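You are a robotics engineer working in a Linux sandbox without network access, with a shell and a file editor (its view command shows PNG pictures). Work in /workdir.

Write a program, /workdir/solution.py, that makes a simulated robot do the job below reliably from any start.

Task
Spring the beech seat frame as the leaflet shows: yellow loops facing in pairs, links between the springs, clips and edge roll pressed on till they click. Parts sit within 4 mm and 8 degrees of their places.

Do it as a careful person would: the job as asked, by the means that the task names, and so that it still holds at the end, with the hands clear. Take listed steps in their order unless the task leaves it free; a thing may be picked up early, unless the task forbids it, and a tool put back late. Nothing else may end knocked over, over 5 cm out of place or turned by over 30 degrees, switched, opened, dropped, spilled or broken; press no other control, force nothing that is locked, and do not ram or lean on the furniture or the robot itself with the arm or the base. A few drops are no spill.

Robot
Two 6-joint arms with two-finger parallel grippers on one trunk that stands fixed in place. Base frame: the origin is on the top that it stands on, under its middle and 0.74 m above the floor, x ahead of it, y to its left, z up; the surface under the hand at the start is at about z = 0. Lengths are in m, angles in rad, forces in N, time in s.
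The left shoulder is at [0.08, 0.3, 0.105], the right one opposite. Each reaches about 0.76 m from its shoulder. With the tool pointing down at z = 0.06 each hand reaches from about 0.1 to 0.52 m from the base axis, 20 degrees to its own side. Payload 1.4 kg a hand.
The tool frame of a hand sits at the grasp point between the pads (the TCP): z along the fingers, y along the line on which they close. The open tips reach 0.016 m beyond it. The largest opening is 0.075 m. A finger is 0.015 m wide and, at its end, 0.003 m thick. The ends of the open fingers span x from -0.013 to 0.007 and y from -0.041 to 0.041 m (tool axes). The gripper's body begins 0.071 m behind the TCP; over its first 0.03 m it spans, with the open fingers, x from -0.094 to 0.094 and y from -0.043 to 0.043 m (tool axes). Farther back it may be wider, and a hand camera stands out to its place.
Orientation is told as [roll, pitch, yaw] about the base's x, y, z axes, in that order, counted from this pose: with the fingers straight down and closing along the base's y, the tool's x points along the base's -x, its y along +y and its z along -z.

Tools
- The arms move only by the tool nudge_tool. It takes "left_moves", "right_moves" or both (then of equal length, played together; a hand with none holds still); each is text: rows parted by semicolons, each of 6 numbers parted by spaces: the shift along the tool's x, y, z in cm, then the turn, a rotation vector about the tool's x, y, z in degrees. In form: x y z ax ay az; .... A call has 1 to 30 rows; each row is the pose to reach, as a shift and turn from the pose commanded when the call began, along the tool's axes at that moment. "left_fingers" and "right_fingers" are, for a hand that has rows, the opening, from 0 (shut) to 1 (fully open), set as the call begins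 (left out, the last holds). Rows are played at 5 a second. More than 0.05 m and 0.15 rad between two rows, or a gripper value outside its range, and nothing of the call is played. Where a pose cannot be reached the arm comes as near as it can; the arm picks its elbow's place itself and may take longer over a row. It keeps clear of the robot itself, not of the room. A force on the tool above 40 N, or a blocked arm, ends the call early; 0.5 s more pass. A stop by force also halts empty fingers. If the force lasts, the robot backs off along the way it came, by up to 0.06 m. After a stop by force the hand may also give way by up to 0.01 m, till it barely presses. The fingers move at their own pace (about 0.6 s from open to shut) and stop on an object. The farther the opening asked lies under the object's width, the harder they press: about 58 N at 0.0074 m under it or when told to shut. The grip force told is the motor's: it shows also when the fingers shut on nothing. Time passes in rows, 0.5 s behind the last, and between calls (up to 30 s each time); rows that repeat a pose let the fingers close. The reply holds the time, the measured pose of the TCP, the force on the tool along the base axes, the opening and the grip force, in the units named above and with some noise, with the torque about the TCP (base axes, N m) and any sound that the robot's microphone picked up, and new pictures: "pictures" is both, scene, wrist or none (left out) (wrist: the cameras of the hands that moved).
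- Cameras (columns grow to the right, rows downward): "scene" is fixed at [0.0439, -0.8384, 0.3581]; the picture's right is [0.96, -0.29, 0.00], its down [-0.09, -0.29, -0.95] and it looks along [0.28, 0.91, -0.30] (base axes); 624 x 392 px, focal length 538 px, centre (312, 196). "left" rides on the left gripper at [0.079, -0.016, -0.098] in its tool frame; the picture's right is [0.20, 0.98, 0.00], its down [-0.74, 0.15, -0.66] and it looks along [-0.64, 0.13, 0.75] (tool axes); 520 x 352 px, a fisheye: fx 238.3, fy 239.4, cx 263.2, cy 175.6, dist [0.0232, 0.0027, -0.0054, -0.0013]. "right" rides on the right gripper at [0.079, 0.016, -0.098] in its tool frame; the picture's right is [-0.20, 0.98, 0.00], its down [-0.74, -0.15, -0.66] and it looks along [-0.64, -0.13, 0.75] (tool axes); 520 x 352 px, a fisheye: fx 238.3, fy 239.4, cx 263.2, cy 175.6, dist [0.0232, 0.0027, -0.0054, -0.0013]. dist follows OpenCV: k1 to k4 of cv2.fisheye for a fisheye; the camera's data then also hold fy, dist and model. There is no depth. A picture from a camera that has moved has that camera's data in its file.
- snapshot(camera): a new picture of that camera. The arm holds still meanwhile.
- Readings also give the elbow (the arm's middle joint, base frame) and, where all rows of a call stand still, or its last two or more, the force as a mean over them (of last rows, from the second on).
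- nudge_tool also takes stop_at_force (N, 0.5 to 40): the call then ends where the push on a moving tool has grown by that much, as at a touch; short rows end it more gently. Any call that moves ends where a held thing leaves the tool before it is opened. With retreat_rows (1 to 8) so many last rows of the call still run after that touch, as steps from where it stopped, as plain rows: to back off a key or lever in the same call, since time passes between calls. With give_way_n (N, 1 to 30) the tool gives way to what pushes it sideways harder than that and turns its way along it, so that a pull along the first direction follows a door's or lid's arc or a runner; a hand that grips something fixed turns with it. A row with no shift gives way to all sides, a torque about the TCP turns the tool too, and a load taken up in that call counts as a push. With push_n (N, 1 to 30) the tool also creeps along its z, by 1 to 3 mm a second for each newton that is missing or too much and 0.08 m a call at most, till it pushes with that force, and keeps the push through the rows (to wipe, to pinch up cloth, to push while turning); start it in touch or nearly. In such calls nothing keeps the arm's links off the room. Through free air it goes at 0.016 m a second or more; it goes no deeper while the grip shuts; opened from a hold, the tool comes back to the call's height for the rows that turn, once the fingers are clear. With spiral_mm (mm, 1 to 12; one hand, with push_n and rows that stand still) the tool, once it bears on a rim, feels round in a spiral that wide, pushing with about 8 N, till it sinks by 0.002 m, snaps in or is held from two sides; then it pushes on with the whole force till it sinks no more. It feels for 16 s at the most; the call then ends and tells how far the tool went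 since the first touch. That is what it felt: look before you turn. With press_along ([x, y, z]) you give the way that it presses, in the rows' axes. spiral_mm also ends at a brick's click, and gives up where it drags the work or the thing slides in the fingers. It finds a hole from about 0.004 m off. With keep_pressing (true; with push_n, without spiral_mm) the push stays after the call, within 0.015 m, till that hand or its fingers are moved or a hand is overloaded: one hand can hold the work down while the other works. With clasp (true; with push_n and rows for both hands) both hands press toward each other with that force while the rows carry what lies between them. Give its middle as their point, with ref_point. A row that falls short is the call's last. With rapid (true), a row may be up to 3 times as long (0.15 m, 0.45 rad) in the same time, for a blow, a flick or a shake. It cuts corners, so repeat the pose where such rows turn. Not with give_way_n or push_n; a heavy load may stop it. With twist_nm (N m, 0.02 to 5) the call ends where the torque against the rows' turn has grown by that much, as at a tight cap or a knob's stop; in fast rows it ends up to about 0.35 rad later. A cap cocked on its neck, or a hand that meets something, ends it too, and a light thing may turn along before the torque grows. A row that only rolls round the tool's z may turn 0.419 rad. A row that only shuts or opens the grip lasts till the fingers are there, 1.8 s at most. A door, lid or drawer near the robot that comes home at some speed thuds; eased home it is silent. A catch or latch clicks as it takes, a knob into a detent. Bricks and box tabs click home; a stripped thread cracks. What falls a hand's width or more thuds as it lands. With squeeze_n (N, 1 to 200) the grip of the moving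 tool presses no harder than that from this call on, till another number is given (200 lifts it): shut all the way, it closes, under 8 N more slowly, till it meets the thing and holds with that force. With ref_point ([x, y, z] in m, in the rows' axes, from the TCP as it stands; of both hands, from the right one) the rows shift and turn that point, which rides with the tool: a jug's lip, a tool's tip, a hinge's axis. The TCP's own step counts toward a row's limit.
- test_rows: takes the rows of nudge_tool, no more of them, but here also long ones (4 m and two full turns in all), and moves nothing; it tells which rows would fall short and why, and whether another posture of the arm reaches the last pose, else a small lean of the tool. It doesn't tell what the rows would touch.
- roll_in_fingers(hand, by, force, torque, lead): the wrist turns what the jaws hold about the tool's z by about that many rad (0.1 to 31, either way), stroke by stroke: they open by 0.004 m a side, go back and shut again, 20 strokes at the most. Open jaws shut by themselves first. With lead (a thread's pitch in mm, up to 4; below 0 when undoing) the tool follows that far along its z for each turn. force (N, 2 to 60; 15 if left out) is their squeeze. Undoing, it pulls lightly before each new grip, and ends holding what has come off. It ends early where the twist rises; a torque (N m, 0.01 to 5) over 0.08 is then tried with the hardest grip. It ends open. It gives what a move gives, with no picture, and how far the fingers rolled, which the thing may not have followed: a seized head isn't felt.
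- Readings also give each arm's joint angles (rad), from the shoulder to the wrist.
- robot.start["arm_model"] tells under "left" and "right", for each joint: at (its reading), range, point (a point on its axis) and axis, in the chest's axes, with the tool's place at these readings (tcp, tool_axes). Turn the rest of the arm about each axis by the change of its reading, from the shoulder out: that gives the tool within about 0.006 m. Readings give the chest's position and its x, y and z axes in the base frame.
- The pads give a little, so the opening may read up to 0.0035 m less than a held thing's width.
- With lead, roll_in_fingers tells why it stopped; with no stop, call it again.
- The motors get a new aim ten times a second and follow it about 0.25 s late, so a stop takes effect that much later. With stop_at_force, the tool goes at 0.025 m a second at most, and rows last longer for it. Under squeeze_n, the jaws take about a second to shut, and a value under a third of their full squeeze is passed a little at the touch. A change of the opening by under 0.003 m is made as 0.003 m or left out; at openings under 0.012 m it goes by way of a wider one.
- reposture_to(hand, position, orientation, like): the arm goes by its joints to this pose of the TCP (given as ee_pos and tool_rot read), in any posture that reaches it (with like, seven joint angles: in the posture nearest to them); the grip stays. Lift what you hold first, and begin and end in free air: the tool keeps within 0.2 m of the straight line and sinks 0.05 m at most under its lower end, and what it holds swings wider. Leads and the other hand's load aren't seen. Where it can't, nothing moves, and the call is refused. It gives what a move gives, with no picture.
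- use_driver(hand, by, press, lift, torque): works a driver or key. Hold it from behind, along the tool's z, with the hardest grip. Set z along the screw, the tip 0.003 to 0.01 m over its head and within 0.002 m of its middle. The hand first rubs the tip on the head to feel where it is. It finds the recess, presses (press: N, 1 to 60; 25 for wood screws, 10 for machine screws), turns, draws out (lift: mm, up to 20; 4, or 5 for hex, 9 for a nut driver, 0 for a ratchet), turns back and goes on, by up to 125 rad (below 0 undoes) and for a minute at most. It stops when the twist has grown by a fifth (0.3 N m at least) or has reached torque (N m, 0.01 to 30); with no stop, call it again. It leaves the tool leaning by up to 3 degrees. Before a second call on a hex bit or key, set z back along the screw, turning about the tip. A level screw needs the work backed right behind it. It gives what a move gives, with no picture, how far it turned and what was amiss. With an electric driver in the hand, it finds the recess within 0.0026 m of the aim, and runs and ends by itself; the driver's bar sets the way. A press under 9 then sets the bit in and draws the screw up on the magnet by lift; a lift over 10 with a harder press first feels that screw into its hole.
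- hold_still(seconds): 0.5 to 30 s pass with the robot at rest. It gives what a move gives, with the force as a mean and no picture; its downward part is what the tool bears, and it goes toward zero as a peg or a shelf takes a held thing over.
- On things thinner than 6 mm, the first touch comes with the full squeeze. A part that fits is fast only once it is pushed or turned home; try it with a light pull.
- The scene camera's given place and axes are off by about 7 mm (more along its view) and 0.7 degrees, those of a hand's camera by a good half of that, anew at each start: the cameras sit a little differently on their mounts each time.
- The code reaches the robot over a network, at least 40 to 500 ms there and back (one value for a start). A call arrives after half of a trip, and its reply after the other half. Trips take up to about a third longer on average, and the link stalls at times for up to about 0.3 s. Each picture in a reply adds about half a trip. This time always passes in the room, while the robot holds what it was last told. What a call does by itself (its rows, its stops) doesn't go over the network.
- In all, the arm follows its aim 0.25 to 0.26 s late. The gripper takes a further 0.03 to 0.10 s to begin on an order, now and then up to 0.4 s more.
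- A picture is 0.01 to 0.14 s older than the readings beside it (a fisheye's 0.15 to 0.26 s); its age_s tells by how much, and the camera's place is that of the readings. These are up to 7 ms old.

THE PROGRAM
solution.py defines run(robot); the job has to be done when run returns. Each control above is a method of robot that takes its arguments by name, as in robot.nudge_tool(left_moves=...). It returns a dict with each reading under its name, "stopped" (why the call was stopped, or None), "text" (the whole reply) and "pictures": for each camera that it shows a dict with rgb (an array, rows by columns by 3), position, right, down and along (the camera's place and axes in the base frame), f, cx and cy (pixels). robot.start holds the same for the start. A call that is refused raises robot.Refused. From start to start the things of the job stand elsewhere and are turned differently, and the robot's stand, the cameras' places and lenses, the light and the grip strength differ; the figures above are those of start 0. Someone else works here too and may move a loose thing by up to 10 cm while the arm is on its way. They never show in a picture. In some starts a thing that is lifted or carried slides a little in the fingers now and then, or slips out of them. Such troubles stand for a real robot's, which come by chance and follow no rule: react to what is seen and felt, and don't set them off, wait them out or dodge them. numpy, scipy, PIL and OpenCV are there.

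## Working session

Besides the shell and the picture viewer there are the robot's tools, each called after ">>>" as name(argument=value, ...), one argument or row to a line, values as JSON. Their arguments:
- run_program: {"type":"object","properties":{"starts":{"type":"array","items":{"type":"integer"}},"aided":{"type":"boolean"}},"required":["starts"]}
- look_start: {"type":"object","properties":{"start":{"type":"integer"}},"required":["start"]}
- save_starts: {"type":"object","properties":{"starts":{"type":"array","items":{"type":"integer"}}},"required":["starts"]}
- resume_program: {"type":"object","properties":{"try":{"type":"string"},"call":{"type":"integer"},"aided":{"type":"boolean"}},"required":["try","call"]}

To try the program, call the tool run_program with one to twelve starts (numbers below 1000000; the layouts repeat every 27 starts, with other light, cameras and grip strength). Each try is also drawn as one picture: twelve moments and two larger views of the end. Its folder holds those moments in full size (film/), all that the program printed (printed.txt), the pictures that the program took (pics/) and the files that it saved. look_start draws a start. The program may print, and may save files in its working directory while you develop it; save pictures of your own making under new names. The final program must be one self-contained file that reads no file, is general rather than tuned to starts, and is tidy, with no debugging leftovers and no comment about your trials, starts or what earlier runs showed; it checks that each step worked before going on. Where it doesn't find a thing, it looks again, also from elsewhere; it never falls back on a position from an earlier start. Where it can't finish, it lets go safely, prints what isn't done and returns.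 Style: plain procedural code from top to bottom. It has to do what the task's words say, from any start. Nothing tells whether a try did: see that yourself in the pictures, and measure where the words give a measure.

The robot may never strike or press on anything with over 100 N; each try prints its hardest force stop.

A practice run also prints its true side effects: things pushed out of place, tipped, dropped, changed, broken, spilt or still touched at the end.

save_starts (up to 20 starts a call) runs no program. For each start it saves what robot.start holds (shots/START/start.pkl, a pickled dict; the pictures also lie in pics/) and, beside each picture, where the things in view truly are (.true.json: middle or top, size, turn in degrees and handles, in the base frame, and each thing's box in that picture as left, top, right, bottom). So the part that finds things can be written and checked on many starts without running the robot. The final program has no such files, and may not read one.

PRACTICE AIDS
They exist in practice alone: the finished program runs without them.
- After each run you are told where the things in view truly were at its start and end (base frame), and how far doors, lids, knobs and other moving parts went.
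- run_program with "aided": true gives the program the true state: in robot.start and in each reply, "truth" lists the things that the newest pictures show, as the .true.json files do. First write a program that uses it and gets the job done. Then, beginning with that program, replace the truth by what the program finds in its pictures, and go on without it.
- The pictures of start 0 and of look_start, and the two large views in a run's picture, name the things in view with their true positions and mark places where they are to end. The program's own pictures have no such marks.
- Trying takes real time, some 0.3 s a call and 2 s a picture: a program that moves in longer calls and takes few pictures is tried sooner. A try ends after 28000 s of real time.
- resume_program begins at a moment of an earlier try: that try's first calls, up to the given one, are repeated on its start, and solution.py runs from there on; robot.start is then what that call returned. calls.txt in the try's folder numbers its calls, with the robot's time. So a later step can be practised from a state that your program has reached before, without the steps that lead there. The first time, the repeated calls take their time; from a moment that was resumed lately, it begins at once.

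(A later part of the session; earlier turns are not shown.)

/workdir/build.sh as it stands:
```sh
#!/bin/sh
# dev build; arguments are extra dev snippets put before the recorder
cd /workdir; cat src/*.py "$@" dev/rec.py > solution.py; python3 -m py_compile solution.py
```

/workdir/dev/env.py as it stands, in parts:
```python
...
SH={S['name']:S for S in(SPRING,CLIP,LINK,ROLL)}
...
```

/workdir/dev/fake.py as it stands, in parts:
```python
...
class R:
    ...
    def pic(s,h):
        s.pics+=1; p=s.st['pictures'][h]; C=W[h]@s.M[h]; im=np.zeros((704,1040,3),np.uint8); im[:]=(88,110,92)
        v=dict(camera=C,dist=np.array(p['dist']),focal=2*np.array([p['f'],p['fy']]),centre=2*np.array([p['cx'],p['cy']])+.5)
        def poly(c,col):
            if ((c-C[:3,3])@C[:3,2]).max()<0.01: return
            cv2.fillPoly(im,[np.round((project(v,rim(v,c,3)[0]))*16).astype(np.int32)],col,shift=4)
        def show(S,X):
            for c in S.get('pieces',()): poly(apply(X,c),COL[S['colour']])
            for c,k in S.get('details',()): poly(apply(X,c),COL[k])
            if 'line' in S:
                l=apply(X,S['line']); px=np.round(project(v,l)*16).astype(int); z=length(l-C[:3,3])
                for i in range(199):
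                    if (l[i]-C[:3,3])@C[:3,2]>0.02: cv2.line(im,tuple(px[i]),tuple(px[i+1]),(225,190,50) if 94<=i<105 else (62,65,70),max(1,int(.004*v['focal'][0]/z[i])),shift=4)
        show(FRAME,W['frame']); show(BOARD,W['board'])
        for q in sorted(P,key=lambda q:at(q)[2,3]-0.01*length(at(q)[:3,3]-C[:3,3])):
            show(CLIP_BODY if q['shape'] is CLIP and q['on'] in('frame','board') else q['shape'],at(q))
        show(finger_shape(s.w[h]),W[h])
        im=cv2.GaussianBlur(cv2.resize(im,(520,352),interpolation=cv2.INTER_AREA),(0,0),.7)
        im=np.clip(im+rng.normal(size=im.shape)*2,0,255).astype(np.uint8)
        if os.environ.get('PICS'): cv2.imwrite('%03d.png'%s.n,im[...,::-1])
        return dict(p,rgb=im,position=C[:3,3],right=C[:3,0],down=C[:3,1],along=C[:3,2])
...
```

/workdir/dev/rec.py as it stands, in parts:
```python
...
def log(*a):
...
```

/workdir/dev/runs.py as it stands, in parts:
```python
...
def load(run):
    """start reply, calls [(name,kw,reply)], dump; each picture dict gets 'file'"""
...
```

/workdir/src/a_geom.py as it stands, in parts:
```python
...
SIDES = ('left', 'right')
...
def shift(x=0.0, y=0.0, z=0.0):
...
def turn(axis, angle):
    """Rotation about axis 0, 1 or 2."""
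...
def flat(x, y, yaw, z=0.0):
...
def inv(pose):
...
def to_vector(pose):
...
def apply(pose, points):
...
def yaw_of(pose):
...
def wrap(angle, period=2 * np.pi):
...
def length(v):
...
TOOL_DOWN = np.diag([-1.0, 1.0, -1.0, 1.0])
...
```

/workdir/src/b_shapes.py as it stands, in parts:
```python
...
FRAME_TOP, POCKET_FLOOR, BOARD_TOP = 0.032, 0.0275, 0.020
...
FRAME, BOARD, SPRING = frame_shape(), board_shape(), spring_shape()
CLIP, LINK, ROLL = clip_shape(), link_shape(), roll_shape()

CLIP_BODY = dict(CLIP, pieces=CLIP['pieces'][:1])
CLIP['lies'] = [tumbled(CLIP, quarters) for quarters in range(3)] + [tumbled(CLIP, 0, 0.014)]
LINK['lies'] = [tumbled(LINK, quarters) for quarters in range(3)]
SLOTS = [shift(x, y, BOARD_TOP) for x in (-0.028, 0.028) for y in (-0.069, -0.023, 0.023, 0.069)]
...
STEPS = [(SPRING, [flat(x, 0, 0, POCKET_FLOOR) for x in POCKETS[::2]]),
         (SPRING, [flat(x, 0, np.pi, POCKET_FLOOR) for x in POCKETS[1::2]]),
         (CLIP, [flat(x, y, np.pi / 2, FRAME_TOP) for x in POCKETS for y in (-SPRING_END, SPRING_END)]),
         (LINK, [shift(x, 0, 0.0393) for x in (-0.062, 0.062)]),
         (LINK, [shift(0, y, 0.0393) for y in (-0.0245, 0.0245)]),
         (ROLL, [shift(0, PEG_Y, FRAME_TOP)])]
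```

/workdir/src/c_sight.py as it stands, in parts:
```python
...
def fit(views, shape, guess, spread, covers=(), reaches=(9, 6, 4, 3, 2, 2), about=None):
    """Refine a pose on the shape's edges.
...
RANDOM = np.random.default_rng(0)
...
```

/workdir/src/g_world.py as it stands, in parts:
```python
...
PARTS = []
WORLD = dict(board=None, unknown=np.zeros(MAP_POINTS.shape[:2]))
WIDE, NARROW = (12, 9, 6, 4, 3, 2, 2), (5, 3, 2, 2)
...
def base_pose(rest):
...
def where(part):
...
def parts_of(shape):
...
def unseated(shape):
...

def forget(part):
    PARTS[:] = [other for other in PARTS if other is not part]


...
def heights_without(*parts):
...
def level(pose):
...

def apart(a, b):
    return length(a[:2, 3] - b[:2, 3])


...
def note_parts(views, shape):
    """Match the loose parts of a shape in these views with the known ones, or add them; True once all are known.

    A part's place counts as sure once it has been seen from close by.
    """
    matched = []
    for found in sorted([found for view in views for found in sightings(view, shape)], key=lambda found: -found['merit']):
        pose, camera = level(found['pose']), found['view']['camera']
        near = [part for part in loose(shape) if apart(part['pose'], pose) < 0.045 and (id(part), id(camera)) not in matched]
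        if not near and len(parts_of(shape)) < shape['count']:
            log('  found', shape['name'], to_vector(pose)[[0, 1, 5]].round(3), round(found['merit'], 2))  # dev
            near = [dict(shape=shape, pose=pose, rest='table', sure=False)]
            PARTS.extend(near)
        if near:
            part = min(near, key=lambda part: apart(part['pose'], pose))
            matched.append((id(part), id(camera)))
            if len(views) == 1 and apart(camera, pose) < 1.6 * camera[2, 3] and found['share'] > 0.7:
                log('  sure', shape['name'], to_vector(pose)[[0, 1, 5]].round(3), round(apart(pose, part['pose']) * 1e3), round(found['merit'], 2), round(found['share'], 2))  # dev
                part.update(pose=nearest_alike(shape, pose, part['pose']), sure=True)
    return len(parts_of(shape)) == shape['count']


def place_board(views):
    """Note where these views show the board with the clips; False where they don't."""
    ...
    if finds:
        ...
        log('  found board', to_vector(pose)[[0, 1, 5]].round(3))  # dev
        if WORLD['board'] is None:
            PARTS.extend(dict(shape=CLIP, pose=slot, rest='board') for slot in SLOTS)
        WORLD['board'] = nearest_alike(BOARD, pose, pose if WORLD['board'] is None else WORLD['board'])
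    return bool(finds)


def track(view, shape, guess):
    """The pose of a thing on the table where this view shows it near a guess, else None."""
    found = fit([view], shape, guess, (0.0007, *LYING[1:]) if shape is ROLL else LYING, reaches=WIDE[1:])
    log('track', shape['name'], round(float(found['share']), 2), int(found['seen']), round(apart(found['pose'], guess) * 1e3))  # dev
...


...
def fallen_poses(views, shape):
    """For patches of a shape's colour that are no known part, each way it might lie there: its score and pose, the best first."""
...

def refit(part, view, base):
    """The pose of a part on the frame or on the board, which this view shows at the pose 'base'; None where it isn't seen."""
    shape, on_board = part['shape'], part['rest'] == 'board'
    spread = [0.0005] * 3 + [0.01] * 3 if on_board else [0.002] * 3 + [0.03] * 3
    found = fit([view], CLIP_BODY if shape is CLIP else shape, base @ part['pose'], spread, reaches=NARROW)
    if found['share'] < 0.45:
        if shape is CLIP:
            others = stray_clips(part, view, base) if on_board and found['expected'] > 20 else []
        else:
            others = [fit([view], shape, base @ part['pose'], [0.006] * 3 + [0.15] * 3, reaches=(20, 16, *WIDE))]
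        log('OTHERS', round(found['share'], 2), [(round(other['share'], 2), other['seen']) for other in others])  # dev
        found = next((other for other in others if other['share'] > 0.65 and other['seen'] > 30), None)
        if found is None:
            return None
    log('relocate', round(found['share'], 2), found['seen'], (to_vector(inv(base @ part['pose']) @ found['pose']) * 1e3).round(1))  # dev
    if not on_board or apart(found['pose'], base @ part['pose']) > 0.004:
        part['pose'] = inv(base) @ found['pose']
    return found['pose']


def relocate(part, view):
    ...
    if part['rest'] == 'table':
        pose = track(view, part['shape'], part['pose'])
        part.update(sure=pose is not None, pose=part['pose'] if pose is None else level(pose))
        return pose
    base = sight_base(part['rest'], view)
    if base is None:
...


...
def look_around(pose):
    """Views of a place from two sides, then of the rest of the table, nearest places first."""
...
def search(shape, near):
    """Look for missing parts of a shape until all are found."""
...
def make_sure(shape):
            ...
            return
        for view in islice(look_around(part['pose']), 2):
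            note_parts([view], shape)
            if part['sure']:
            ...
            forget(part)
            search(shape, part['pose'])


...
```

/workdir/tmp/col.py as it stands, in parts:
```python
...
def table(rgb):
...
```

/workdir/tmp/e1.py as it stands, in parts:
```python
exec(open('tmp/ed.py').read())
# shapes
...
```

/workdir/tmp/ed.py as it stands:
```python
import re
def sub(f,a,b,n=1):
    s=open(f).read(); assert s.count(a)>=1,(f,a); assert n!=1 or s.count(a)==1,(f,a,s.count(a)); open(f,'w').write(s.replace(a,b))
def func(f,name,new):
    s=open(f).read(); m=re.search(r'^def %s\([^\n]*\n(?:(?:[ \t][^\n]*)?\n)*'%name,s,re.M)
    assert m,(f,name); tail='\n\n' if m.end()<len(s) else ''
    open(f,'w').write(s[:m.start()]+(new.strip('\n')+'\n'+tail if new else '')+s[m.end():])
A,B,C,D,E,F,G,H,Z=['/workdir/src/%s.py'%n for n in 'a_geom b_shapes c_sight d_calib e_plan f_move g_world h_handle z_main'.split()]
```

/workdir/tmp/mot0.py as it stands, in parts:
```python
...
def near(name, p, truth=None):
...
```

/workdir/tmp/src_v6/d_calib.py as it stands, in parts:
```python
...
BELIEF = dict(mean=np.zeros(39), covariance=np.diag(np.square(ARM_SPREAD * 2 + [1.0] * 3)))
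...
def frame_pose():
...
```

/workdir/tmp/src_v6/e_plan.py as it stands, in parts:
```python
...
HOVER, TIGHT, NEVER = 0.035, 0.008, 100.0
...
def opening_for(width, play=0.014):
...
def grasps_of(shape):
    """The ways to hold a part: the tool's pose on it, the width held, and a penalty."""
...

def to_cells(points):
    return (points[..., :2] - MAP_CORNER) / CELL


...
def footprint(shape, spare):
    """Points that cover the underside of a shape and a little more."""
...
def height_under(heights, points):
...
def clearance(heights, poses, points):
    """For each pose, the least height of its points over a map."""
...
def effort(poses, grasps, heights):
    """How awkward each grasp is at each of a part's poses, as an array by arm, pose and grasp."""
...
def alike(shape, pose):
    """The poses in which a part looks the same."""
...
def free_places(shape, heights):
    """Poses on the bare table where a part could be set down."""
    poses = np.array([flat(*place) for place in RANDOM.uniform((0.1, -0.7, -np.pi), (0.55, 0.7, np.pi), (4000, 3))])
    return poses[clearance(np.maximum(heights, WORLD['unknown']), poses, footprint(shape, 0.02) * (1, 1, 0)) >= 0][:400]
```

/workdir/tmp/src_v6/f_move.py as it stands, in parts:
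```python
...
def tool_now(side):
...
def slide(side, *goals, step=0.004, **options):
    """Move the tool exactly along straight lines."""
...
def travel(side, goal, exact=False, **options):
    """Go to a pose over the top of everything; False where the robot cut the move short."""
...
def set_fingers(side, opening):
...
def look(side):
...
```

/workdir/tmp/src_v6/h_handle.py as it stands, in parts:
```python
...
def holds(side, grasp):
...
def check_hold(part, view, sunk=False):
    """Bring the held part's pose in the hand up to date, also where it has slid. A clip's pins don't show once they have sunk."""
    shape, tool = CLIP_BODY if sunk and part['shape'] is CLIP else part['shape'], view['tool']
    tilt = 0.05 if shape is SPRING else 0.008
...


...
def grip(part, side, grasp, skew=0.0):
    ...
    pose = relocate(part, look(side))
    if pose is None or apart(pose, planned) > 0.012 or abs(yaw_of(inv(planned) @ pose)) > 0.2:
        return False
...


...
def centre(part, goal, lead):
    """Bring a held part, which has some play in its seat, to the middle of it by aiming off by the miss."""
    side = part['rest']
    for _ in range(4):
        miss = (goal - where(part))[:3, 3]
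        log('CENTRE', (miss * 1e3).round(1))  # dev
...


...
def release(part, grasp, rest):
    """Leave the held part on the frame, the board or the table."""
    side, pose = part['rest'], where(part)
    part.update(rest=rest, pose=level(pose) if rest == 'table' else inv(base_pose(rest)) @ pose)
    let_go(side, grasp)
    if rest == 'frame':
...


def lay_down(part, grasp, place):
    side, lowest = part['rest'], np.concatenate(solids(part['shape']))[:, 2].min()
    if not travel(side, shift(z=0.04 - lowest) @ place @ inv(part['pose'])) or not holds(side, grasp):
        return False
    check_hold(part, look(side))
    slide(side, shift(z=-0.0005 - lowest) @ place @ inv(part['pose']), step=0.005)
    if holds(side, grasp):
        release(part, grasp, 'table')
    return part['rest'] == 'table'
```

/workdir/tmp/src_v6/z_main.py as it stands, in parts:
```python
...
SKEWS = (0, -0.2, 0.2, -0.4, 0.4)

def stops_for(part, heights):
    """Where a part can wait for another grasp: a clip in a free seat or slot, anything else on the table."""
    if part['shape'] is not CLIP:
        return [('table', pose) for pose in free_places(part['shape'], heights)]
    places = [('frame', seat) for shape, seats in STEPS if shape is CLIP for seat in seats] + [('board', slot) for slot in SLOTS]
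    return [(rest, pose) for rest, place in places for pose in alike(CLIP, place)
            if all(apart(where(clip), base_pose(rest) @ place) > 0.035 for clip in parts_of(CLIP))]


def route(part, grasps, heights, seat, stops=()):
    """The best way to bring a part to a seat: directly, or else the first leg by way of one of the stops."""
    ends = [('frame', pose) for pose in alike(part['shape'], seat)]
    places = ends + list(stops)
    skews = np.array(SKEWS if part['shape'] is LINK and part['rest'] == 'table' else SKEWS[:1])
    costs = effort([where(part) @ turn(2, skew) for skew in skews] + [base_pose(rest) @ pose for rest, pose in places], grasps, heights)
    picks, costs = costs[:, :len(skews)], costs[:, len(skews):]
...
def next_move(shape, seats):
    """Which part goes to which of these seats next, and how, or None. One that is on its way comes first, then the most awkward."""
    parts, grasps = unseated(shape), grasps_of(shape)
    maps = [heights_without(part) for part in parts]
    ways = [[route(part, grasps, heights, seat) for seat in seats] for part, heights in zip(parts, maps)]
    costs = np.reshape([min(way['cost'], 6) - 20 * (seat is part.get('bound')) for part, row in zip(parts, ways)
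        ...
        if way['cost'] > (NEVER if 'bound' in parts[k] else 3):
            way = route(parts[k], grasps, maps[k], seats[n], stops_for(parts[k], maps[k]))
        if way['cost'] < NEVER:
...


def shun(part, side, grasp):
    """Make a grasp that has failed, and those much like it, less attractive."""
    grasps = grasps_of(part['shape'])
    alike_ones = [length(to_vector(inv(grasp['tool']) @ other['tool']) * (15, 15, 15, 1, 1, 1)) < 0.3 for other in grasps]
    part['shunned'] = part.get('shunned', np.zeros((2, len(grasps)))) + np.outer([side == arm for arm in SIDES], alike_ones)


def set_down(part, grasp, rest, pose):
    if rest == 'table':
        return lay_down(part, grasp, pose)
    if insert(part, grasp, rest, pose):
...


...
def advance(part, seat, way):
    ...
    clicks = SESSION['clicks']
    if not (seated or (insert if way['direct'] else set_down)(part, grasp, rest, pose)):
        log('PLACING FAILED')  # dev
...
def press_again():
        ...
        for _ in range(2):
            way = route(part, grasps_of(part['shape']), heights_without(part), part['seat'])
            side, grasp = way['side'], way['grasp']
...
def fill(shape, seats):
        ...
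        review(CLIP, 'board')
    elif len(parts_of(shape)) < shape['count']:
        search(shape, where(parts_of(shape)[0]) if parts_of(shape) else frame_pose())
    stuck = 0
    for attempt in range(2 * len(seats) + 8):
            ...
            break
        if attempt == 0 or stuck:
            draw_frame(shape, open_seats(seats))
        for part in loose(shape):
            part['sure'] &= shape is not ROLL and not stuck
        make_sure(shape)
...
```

View /workdir/tmp/m.png

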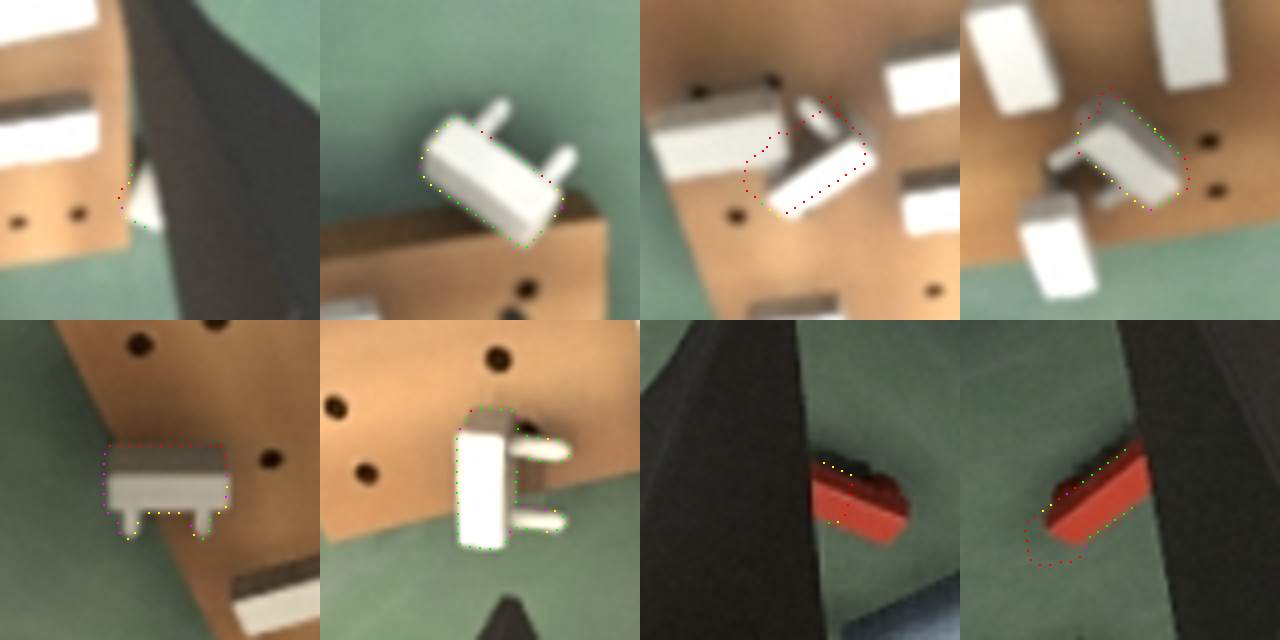

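```bash
cd /workdir && cat > tmp/e2.py <<'E'
exec(open('tmp/ed.py').read())
# planning
sub(E, '''def to_cells(points):''', '''def turning_grasps(shape):
    """Ways to hold a clip or link by its ends from any side, the fingers' ends at its middle, so that it can be rolled upright."""
    (place, width, penalty), middle = shape['grips'][1], shift(*shape['pieces'][0].mean(0))
    return [dict(tool=middle @ place @ turn(2, half) @ turn(1, lean) @ TOOL_DOWN @ shift(-0.0014, 0, -0.0155), width=width,
                 penalty=penalty + 3) for half in (0, np.pi) for lean in np.radians(np.arange(-180, 180, 5))]


def to_cells(points):''')
sub(E, '''    return poses[clearance(np.maximum(heights, WORLD['unknown']), poses, footprint(shape, 0.02) * (1, 1, 0)) >= 0][:400]
''', '''    return poses[clearance(np.maximum(heights, WORLD['unknown']), poses, footprint(shape, 0.02) * (1, 1, 0)) >= 0][:400]


def board_places(lying, heights):
    """Poses on the bare top of the board, where the hand has room to lean, in which a part could be laid this way."""
    spread = np.array([0.055, 0.09, np.pi])
    poses = np.array([WORLD['board'] @ flat(*place, BOARD_TOP) for place in RANDOM.uniform(-spread, spread, (2000, 3))])
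    under = np.array([height_under(heights, apply(pose, footprint(lying, -0.002))) for pose in poses])
    return poses[np.abs(under - BOARD_TOP).max(1) < 0.001][:60] @ lying['lie']
''')
# world
sub(G, '''def forget(part):''', '''def add_part(shape, pose, rest, sure=False, fallen=False):
    grasps = grasps_of(shape) + (turning_grasps(shape) if fallen else [])
    PARTS.append(dict(shape=shape, pose=pose, rest=rest, sure=sure, fallen=fallen, grasps=grasps, shunned=np.zeros((2, len(grasps)))))
    return PARTS[-1]


def forget(part):''')
sub(G, '''def apart(a, b):''', '''def lying_like(pose, former):
    """The place and heading of one pose with the height and attitude of another."""
    return level(pose) @ inv(level(former)) @ former


def apart(a, b):''')
sub(G, '''            near = [dict(shape=shape, pose=pose, rest='table', sure=False)]
            PARTS.extend(near)
        if near:
            part = min(near, key=lambda part: apart(part['pose'], pose))
            matched.append((id(part), id(camera)))
            if len(views) == 1 and''', '''            near = [add_part(shape, pose, 'table')]
        if near:
            part = min(near, key=lambda part: apart(part['pose'], pose))
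            matched.append((id(part), id(camera)))
            if len(views) == 1 and not part['fallen'] and''')
sub(G, '''        if WORLD['board'] is None:
            PARTS.extend(dict(shape=CLIP, pose=slot, rest='board') for slot in SLOTS)
''', '''        for slot in SLOTS if WORLD['board'] is None else ():
            add_part(CLIP, slot, 'board')
''')
sub(G, "LYING, reaches=WIDE[1:])", "LYING, reaches=WIDE[1:], about=level(guess))")
sub(G, '''def refit(part, view, base):''', '''def note_fallen(view, shape):
    """Where this view hints at a part that has fallen, look at it from two sides and note how it lies; True once all are known."""
    for hinted, hint in fallen_poses([view], shape)[:1]:
        if hinted > 0.45:
            views = list(islice(look_around(hint @ turn(2, RANDOM.uniform(-0.5, 0.5))), 2))
            for score, pose in fallen_poses(views, shape)[:1]:
                log('FALLEN', shape['name'], round(hinted, 2), round(score, 2), pose[:3, 3], pose[2, :3].round(), round(yaw_of(pose), 2))  # dev
                if score > 0.55:
                    add_part(shape, pose, 'table', True, True)
    return len(parts_of(shape)) == shape['count']


def refit(part, view, base):''')
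func(G, 'refit', '''def refit(part, view, base):
    """The pose of a part on the frame or on the board, which this view shows at the pose 'base'; None where it isn't seen."""
    shape, on_board = part['shape'], part['rest'] == 'board'
    spread = [0.0005] * 3 + [0.01] * 3 if on_board else [0.002] * 3 + [0.03] * 3
    found = fit([view], bulk(shape), base @ part['pose'], spread, reaches=NARROW)
    if found['share'] < 0.45:
        log('NOT THERE', shape['name'], round(found['share'], 2), found['expected'])  # dev
        if shape is CLIP:
            if 'seat' not in part and found['expected'] > 20:
                part.update(pose=where(part), rest='table', sure=False, fallen=True)
            return None
        found = fit([view], shape, base @ part['pose'], [0.006] * 3 + [0.15] * 3, reaches=(20, 16, *WIDE))
        if found['share'] < 0.65 or found['seen'] < 30:
            return None
    log('relocate', round(found['share'], 2), found['seen'], (to_vector(inv(base @ part['pose']) @ found['pose']) * 1e3).round(1))  # dev
    if not on_board:
        part['pose'] = inv(base) @ found['pose']
    return found['pose']
''')
sub(G, '''def track(view, shape, guess):''', '''def bulk(shape):
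    """What is sure to show of a shape; a clip's pins may be sunk in holes."""
    return dict(CLIP, pieces=CLIP['pieces'][:1]) if shape is CLIP else shape


def track(view, shape, guess):''')
sub(B, "CLIP_BODY = dict(CLIP, pieces=CLIP['pieces'][:1])\n", "")
sub(H, "CLIP_BODY if sunk and part['shape'] is CLIP else part['shape'], view['tool']", "bulk(part['shape']) if sunk else part['shape'], view['tool']")
sub(G, '''        pose = track(view, part['shape'], part['pose'])
        part.update(sure=pose is not None, pose=part['pose'] if pose is None else level(pose))
''', '''        pose = track(view, bulk(part['shape']), part['pose'])
        part.update(sure=pose is not None, pose=part['pose'] if pose is None else lying_like(pose, part['pose']))
''')
func(G, 'search', '''def search(shape, near, fallen=False):
    """Look for missing parts of a shape until all are found. Clips and links that have fallen may lie any way up."""
    log('SEARCH', shape['name'], near[:2, 3], fallen)  # dev
    for view in look_around(level(near)):
        if note_fallen(view, shape) if fallen or shape is CLIP else note_parts([view], shape):
            return
''')
sub(G, "        for view in islice(look_around(part['pose']), 2):\n", "        for view in () if part['fallen'] else islice(look_around(part['pose']), 2):\n")
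sub(G, "            search(shape, part['pose'])\n", "            search(shape, part['pose'], part['fallen'])\n")
sub(G, "look_around(hint @ turn(2, RANDOM", "look_around(level(hint) @ turn(2, RANDOM")
# handling
sub(H, "abs(yaw_of(inv(planned) @ pose)) > 0.2", "abs(wrap(yaw_of(pose) - yaw_of(planned))) > 0.2")
sub(H, '''    side, pose = part['rest'], where(part)
    part.update(rest=rest, pose=level(pose) if rest == 'table' else inv(base_pose(rest)) @ pose)
''', '''    side = part['rest']
    part.update(rest=rest, pose=inv(base_pose(rest)) @ where(part))
''')
func(H, 'lay_down', '''def lay_down(part, grasp, place):
    side = part['rest']
    if not travel(side, shift(z=0.04) @ place @ inv(part['pose'])) or not holds(side, grasp):
        return False
    check_hold(part, look(side))
    slide(side, shift(z=-0.002) @ place @ inv(part['pose']), step=0.005)
    if holds(side, grasp):
        release(part, grasp, 'table')
        part.update(pose=lying_like(part['pose'], place), sure=not part['fallen'])
    return part['rest'] == 'table'
''')
# job
func(Z, 'stops_for', '''def stops_for(part, heights):
    """Where a part can wait for another grasp: a clip in a free seat or slot, anything else on the table.

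    One that has fallen can also be laid on the board, to be rolled a quarter turn at a time.
    """
    shape = part['shape']
    stops = [('table', pose) for lying in shape['lies'][:3] for pose in board_places(lying, heights)
             if lying is not CLIP['lies'][0]] if part['fallen'] and WORLD['board'] is not None else []
    if shape is not CLIP:
        return stops + [('table', pose) for pose in free_places(shape, heights)]
    places = [('frame', seat) for kind, seats in STEPS if kind is CLIP for seat in seats] + [('board', slot) for slot in SLOTS]
    taken = [where(clip) for clip in parts_of(CLIP) if clip is not part or part['rest'] != 'table']
    return stops + [(rest, pose) for rest, place in places for pose in alike(CLIP, place)
                    if all(apart(other, base_pose(rest) @ place) > 0.035 for other in taken)]
''')
func(Z, 'route', '''def route(part, heights, seat, stops=()):
    """The best way to bring a part to a seat: directly, or else the first leg by way of some of the stops."""
    ends, grasps = [('frame', pose) for pose in alike(part['shape'], seat)], part['grasps']
    places = ends + list(stops)
    skews = np.array(SKEWS if part['shape'] is LINK and part['rest'] == 'table' else SKEWS[:1])
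    costs = effort([where(part) @ turn(2, skew) for skew in skews] + [base_pose(rest) @ pose for rest, pose in places], grasps, heights)
    picks, costs = costs[:, :len(skews)], costs[:, len(skews):]
    picks += np.abs(skews)[:, None] * [8 if grasp['width'] < 0.03 else 8 * NEVER for grasp in grasps]
    onward = np.r_[np.zeros(len(ends)), np.full(len(stops), NEVER)][:, None]
    for _ in range(3):
        onward[len(ends):, 0] = 2.5 + (costs + (costs + onward).min(1, keepdims=True)).min((0, 2))[len(ends):]
    total = costs + onward + (picks.min(1) + part['shunned'])[:, None]
    arm, place, grasp = np.unravel_index(np.argmin(total), total.shape)
    return dict(cost=total.min(), side=SIDES[arm], grasp=grasps[grasp], skew=skews[picks[arm, :, grasp].argmin()],
                place=places[place], direct=place < len(ends))
''')
sub(Z, "    parts, grasps = unseated(shape), grasps_of(shape)\n", "    parts = unseated(shape)\n")
sub(Z, "route(part, grasps, heights, seat) for seat", "route(part, heights, seat) for seat")
sub(Z, "route(parts[k], grasps, maps[k],", "route(parts[k], maps[k],")
sub(Z, "route(part, grasps_of(part['shape']), heights_without(part),", "route(part, heights_without(part),")
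func(Z, 'shun', '''def shun(part, side, grasp):
    """Make a grasp that has failed, and those much like it, less attractive."""
    gaps = [to_vector(inv(grasp['tool']) @ other['tool']) * (15, 15, 15, 1, 1, 1) for other in part['grasps']]
    part['shunned'][SIDES.index(side)] += length(gaps) < 0.3
''')
sub(Z, '''    if part['shape'] is not CLIP:
        search(part['shape'], level(last))
''', '''    search(part['shape'], last, 'lies' in part['shape'])
''')
sub(Z, "    if not (seated or (insert if way['direct'] else set_down)(part, grasp, rest, pose)):", "    if not (seated or holds(side, grasp) and (insert if way['direct'] else set_down)(part, grasp, rest, pose)):")
sub(Z, '''    elif len(parts_of(shape)) < shape['count']:
        search(shape, where(parts_of(shape)[0]) if parts_of(shape) else frame_pose())
''', '')
sub(Z, '''        if attempt == 0 or stuck:
''', '''        if attempt == 0 or stuck:
            if len(parts_of(shape)) < shape['count']:
                search(shape, where((unseated(shape) or [dict(rest='frame', pose=np.eye(4))])[0]), stuck == 2 and 'lies' in shape)
''')
E
python3 tmp/e2.py && sed -i "s/CLIP_BODY if q\['shape'\] is CLIP and q\['on'\] in('frame','board') else q\['shape'\]/bulk(q['shape']) if q['on'] in('frame','board') else q['shape']/" dev/fake.py && grep -n "CLIP_BODY\|BOARD_CLIP\|grasps_of" src/*.py | cut -c1-170; sed -n '/^def fill/,/^def run/p' src/z_main.py
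```

```text
src/e_plan.py:22:def grasps_of(shape):
src/g_world.py:37:    grasps = grasps_of(shape) + (turning_grasps(shape) if fallen else [])
src/z_main.py:90:    costs = effort([frame @ pose for frame in frames for seat in seats for pose in alike(shape, seat)], grasps_of(shape), heights)
src/z_main.py:96:    now, grasps = frame_pose(), grasps_of(FRAME)
def fill(shape, seats):
    """Do one step of the leaflet; False where it can't be finished."""
    if not open_seats(seats):
        return True
    if shape is CLIP:
        review(CLIP, 'board')
    stuck = 0
    for attempt in range(2 * len(seats) + 8):
        if not open_seats(seats) or stuck == 3:
            break
        if attempt == 0 or stuck:
            if len(parts_of(shape)) < shape['count']:
                search(shape, where((unseated(shape) or [dict(rest='frame', pose=np.eye(4))])[0]), stuck == 2 and 'lies' in shape)
            draw_frame(shape, open_seats(seats))
        for part in loose(shape):
            part['sure'] &= shape is not ROLL and not stuck
        make_sure(shape)
        move = next_move(shape, open_seats(seats))
        stuck = 0 if move else stuck + 1
        if move:
            advance(*move)
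        else:  # dev
            log('STUCK')  # dev
    return not open_seats(seats)


def run(robot):
```

```bash
cd /workdir && cat > tmp/e3.py <<'E'
exec(open('tmp/ed.py').read())
sub(Z, '''    shape = part['shape']
    stops = [('table', pose) for lying in shape['lies'][:3] for pose in board_places(lying, heights)
             if lying is not CLIP['lies'][0]] if part['fallen'] and WORLD['board'] is not None else []
''', '''    shape, stops = part['shape'], []
    if part['fallen'] and WORLD['board'] is not None:
        stops = [('table', pose) for lying in shape['lies'][1:3] for pose in board_places(lying, heights)]
''')
sub(Z, '''                search(shape, where((unseated(shape) or [dict(rest='frame', pose=np.eye(4))])[0]), stuck == 2 and 'lies' in shape)
''', '''                search(shape, where(unseated(shape)[0]) if unseated(shape) else frame_pose(), stuck == 2)
''')
sub(Z, "search(part['shape'], last, 'lies' in part['shape'])", "search(part['shape'], last, True)")
sub(G, "if fallen or shape is CLIP else note_parts", "if shape is CLIP or shape is LINK and fallen else note_parts")
sub(G, '''                    add_part(shape, pose, 'table', True, True)
    return len(parts_of(shape)) == shape['count']''', '''                    add_part(shape, pose, 'table', True, True)
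    return len(parts_of(shape)) >= shape['count']''')
E
python3 tmp/e3.py; cat > tmp/f3.py <<'E'
exec(open('/workdir/dev/env.py').read())
log=lambda *a:None
LL=pickle.load(open('/workdir/dev/layouts.pkl','rb')); rng=np.random.default_rng(1)
def kind(p): return 'U' if p[2,2]>.7 else 'D' if p[2,2]<-.7 else 'S'
S=SH[sys.argv[1]]
for lay in map(int,sys.argv[2:]):
    L=LL[lay]; BELIEF['mean'][-3:]=*L['frame'][:2,3],yaw_of(L['frame']); WORLD['board']=L['clips'][0]@shift(0.028,-0.069,-0.02); out=[]
    for case in range(4):
        PARTS[:]=[]
        for st in STEPS[:2]:
            for x in st[1]: PARTS.append(dict(shape=SPRING,pose=x,rest='frame',seat=x))
        PARTS.append(dict(shape=ROLL,pose=L['roll'][0],rest='table'))
        k=rng.integers(8 if S is CLIP else 4)
        for i,x in enumerate(L['links']):
            if S is CLIP or i!=k: PARTS.append(dict(shape=LINK,pose=x,rest='table'))
        for i,x in enumerate(SLOTS):
            if S is LINK: PARTS.append(dict(shape=CLIP,pose=STEPS[2][1][i],rest='frame'))
            elif i!=k: PARTS.append(dict(shape=CLIP,pose=x,rest='board'))
        H0=heights_without()
        while True:
            ly=S['lies'][2 if case==3 else 1]
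            if S is LINK: X=L['links'][k]@flat(*rng.normal(size=2)*.02,rng.normal()*.3); top=0
            elif case<2: X=WORLD['board']@SLOTS[k]@flat(rng.normal()*.004,rng.normal()*.012,rng.normal()*.2+np.pi*rng.integers(2)); top=BOARD_TOP
            else: X=WORLD['board']@flat(*rng.uniform(-1,1,3)*(.1,.13,3.14)); top=0
            if height_under(H0,apply(X,footprint(ly,0))).max()<top+.001 and abs(height_under(H0,X[:3,3])-top)<.001: break
        p=add_part(S,X@ly['lie'],'table',True,True); seat=STEPS[2 if S is CLIP else 3][1][rng.integers(8 if S is CLIP else 2)]; s=kind(where(p))+'%d'%(top*1e3); t=time.time()
        for leg in range(6):
            Hh=heights_without(p); w=route(p,Hh,seat,stops_for(p,Hh))
            if w['cost']>=NEVER: s+=' NEVER'; break
            p.update(rest=w['place'][0],pose=w['place'][1]); s+='>'+w['side'][0]+p['rest'][0]+kind(where(p))+('(%.0f)'%w['cost'] if leg==0 else '')
            if w['direct']: break
        out.append(s)
    print(lay,'   '.join(out),'%.1fs'%(time.time()-t),flush=True)
E
(python3 tmp/f3.py clip 0 1 2 3 4 5 6 7 8 9 10 11 12 > tmp/o1.txt &  python3 tmp/f3.py link 0 1 2 3 4 5 6 7 8 9 10 11 > tmp/o2.txt; wait); cat tmp/o1.txt tmp/o2.txt
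```

```text
0 S20>ltS(13)>rfU   S20>lfU(7)   S0>rtS(13)>rfU   D0>rtD(26)>rtS>rtS>rfU>lfU 7.0s
1 S20>ltS(16)>rfU>lfU   S20>rfU(6)>lfU   S0>rfU(10)>lfU   D0>ltD(28)>ltS>rfU>lfU 5.6s
2 S20>rfU(10)>lfU   S20>rtS(17)>rfU>lfU   S0>rtS(16)>lfU   D0 NEVER 1.4s
3 S20>rtS(19)>rfU>rfU   S20>rtS(16)>rfU>lfU   S0 NEVER   D0>rtD(35)>rtS>rfU>rfU 5.1s
4 S20>rtS(16)>rfU   S20>rfU(9)>lfU   S0>rtS(19)>rfU>lfU   D0 NEVER 1.3s
5 S20>rtS(17)>lfU   S20 NEVER   S0>rtS(18)>rfU>lfU   D0 NEVER 1.2s
6 S20>ltS(13)>rfU   S20>rtS(16)>rfU>lfU   S0>ltS(17)>lfU   D0 NEVER 1.2s
7 S20>lfU(14)>lfU   S20>rtS(19)>lfU>lfU   S0>ltS(16)>rfU>lfU   D0 NEVER 1.1s
8 S20>rfU(11)>lfU   S20>rtS(28)>rtS>lfU>lfU   S0>rtS(16)>rfU>lfU   D0 NEVER 1.2s
9 S20>rtS(16)>rbU>rfU   S20>rtS(19)>rfU>rfU   S0>rtS(17)>rfU   D0>rtD(32)>rtS>rfU>rfU 5.0s
10 S20>ltS(16)>lfU   S20>rtS(16)>lfU   S0>rtS(19)>lfU>lfU   D0>rtS(26)>rtS>rfU>lfU 4.9s
11 S20>rfU(10)>rfU   S20>rfU(10)>lfU   S0 NEVER   D0>rtD(32)>rtS>rfU>lfU 4.9s
12 S20>rtS(14)>lfU   S20>rtS(16)>rfU   S0>rtS(16)>lfU   D0>ltD(26)>rtS>rfU>lfU 5.0s
0 S0>rtS(15)>rfU   S0>rtS(15)>rfU   S0>rtS(15)>rfU   D0>rtD(26)>rtS>rfU 7.7s
1 S0>rtS(16)>rfU   S0>rtS(16)>rfU   S0>rtS(15)>rfU   D0>rtS(18)>rfU 4.9s
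2 S0>rtS(15)>rfU   S0>rtU(13)>rfU   S0>rtU(12)>rfU   D0>rtD(26)>rtS>rfU 7.0s
3 S0>rtU(12)>rfU   S0>rtU(12)>rfU   S0>rtU(12)>rfU   D0>rtD(27)>rtS>rfU 6.7s
4 S0>rtS(16)>rfU   S0>rtS(16)>rfU   S0 NEVER   D0>rtS(17)>rfU 4.4s
5 S0>rtS(15)>rfU   S0>rtS(17)>rtU>lfU   S0>rtS(15)>rfU   D0>rtD(25)>rtS>rfU 7.0s
6 S0>rtS(15)>lfU   S0>rtS(16)>lfU   S0>rtS(15)>lfU   D0 NEVER 2.4s
7 S0>ltS(15)>lfU   S0>rtU(13)>lfU   S0>rtS(16)>lfU   D0>rtS(20)>rtU>lfU 6.8s
8 S0>rtS(15)>rfU   S0>rtS(15)>rfU   S0>rtS(15)>rfU   D0>rtS(17)>rfU 4.8s
9 S0>rtS(15)>rfU   S0>rtS(15)>rfU   S0>rtS(15)>rfU   D0>rtS(19)>rfU 4.9s
10 S0>rtS(16)>lfU   S0>rtS(15)>lfU   S0 NEVER   D0>rtD(27)>rtS>lfU 7.4s
11 S0>rtS(15)>rfU   S0>rtS(15)>rfU   S0>rtS(15)>rfU   D0 NEVER 2.2s
```

```bash
cd /workdir && cat > dev/droptest.py <<'E'


_lift, _grip, _DROP = lift, grip, dict(armed=None, n={}, rng=None)
def grip(part, side, grasp, skew=0.0):
    ok = _grip(part, side, grasp, skew)
    if _DROP['rng'] is None:
        _DROP['rng'] = np.random.default_rng(int(abs(BELIEF['mean'][-3]) * 1e7))
    if ok and part['shape'] is not FRAME and not part['fallen'] and 'bound' not in part:
        name = part['shape']['name']
        n = _DROP['n'][name] = _DROP['n'].get(name, 0) + 1
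        if n in dict(clip=(1, 4, 7), link=(1, 3), spring=(2,)).get(name, (1,)):
            _DROP['armed'] = (part, grasp)
    return ok
def lift(side, height=HOVER):
    armed, _DROP['armed'] = _DROP['armed'], None
    ok = _lift(side, height)
    if armed:
        part, grasp = armed
        rng = _DROP['rng']
        move = np.r_[rng.normal(size=2) * 0.004, rng.uniform(0, 0.05)]
        slide(side, shift(*move) @ tool_now(side) @ turn(1, rng.normal() * 0.1) @ turn(0, rng.normal() * 0.1), step=0.01, fade=(0,))
        log('DROPTEST', part['shape']['name'], where(part)[:3, 3])
        set_fingers(side, opening_for(grasp['width']))
        if where(part)[2, 3] > 0.045:
            set_fingers(side, 0)
        else:
            _lift(side, 0.02)
            set_fingers(side, 0)
        return False
    return ok
E
./build.sh dev/droptest.py
```

```text
(no output)
```

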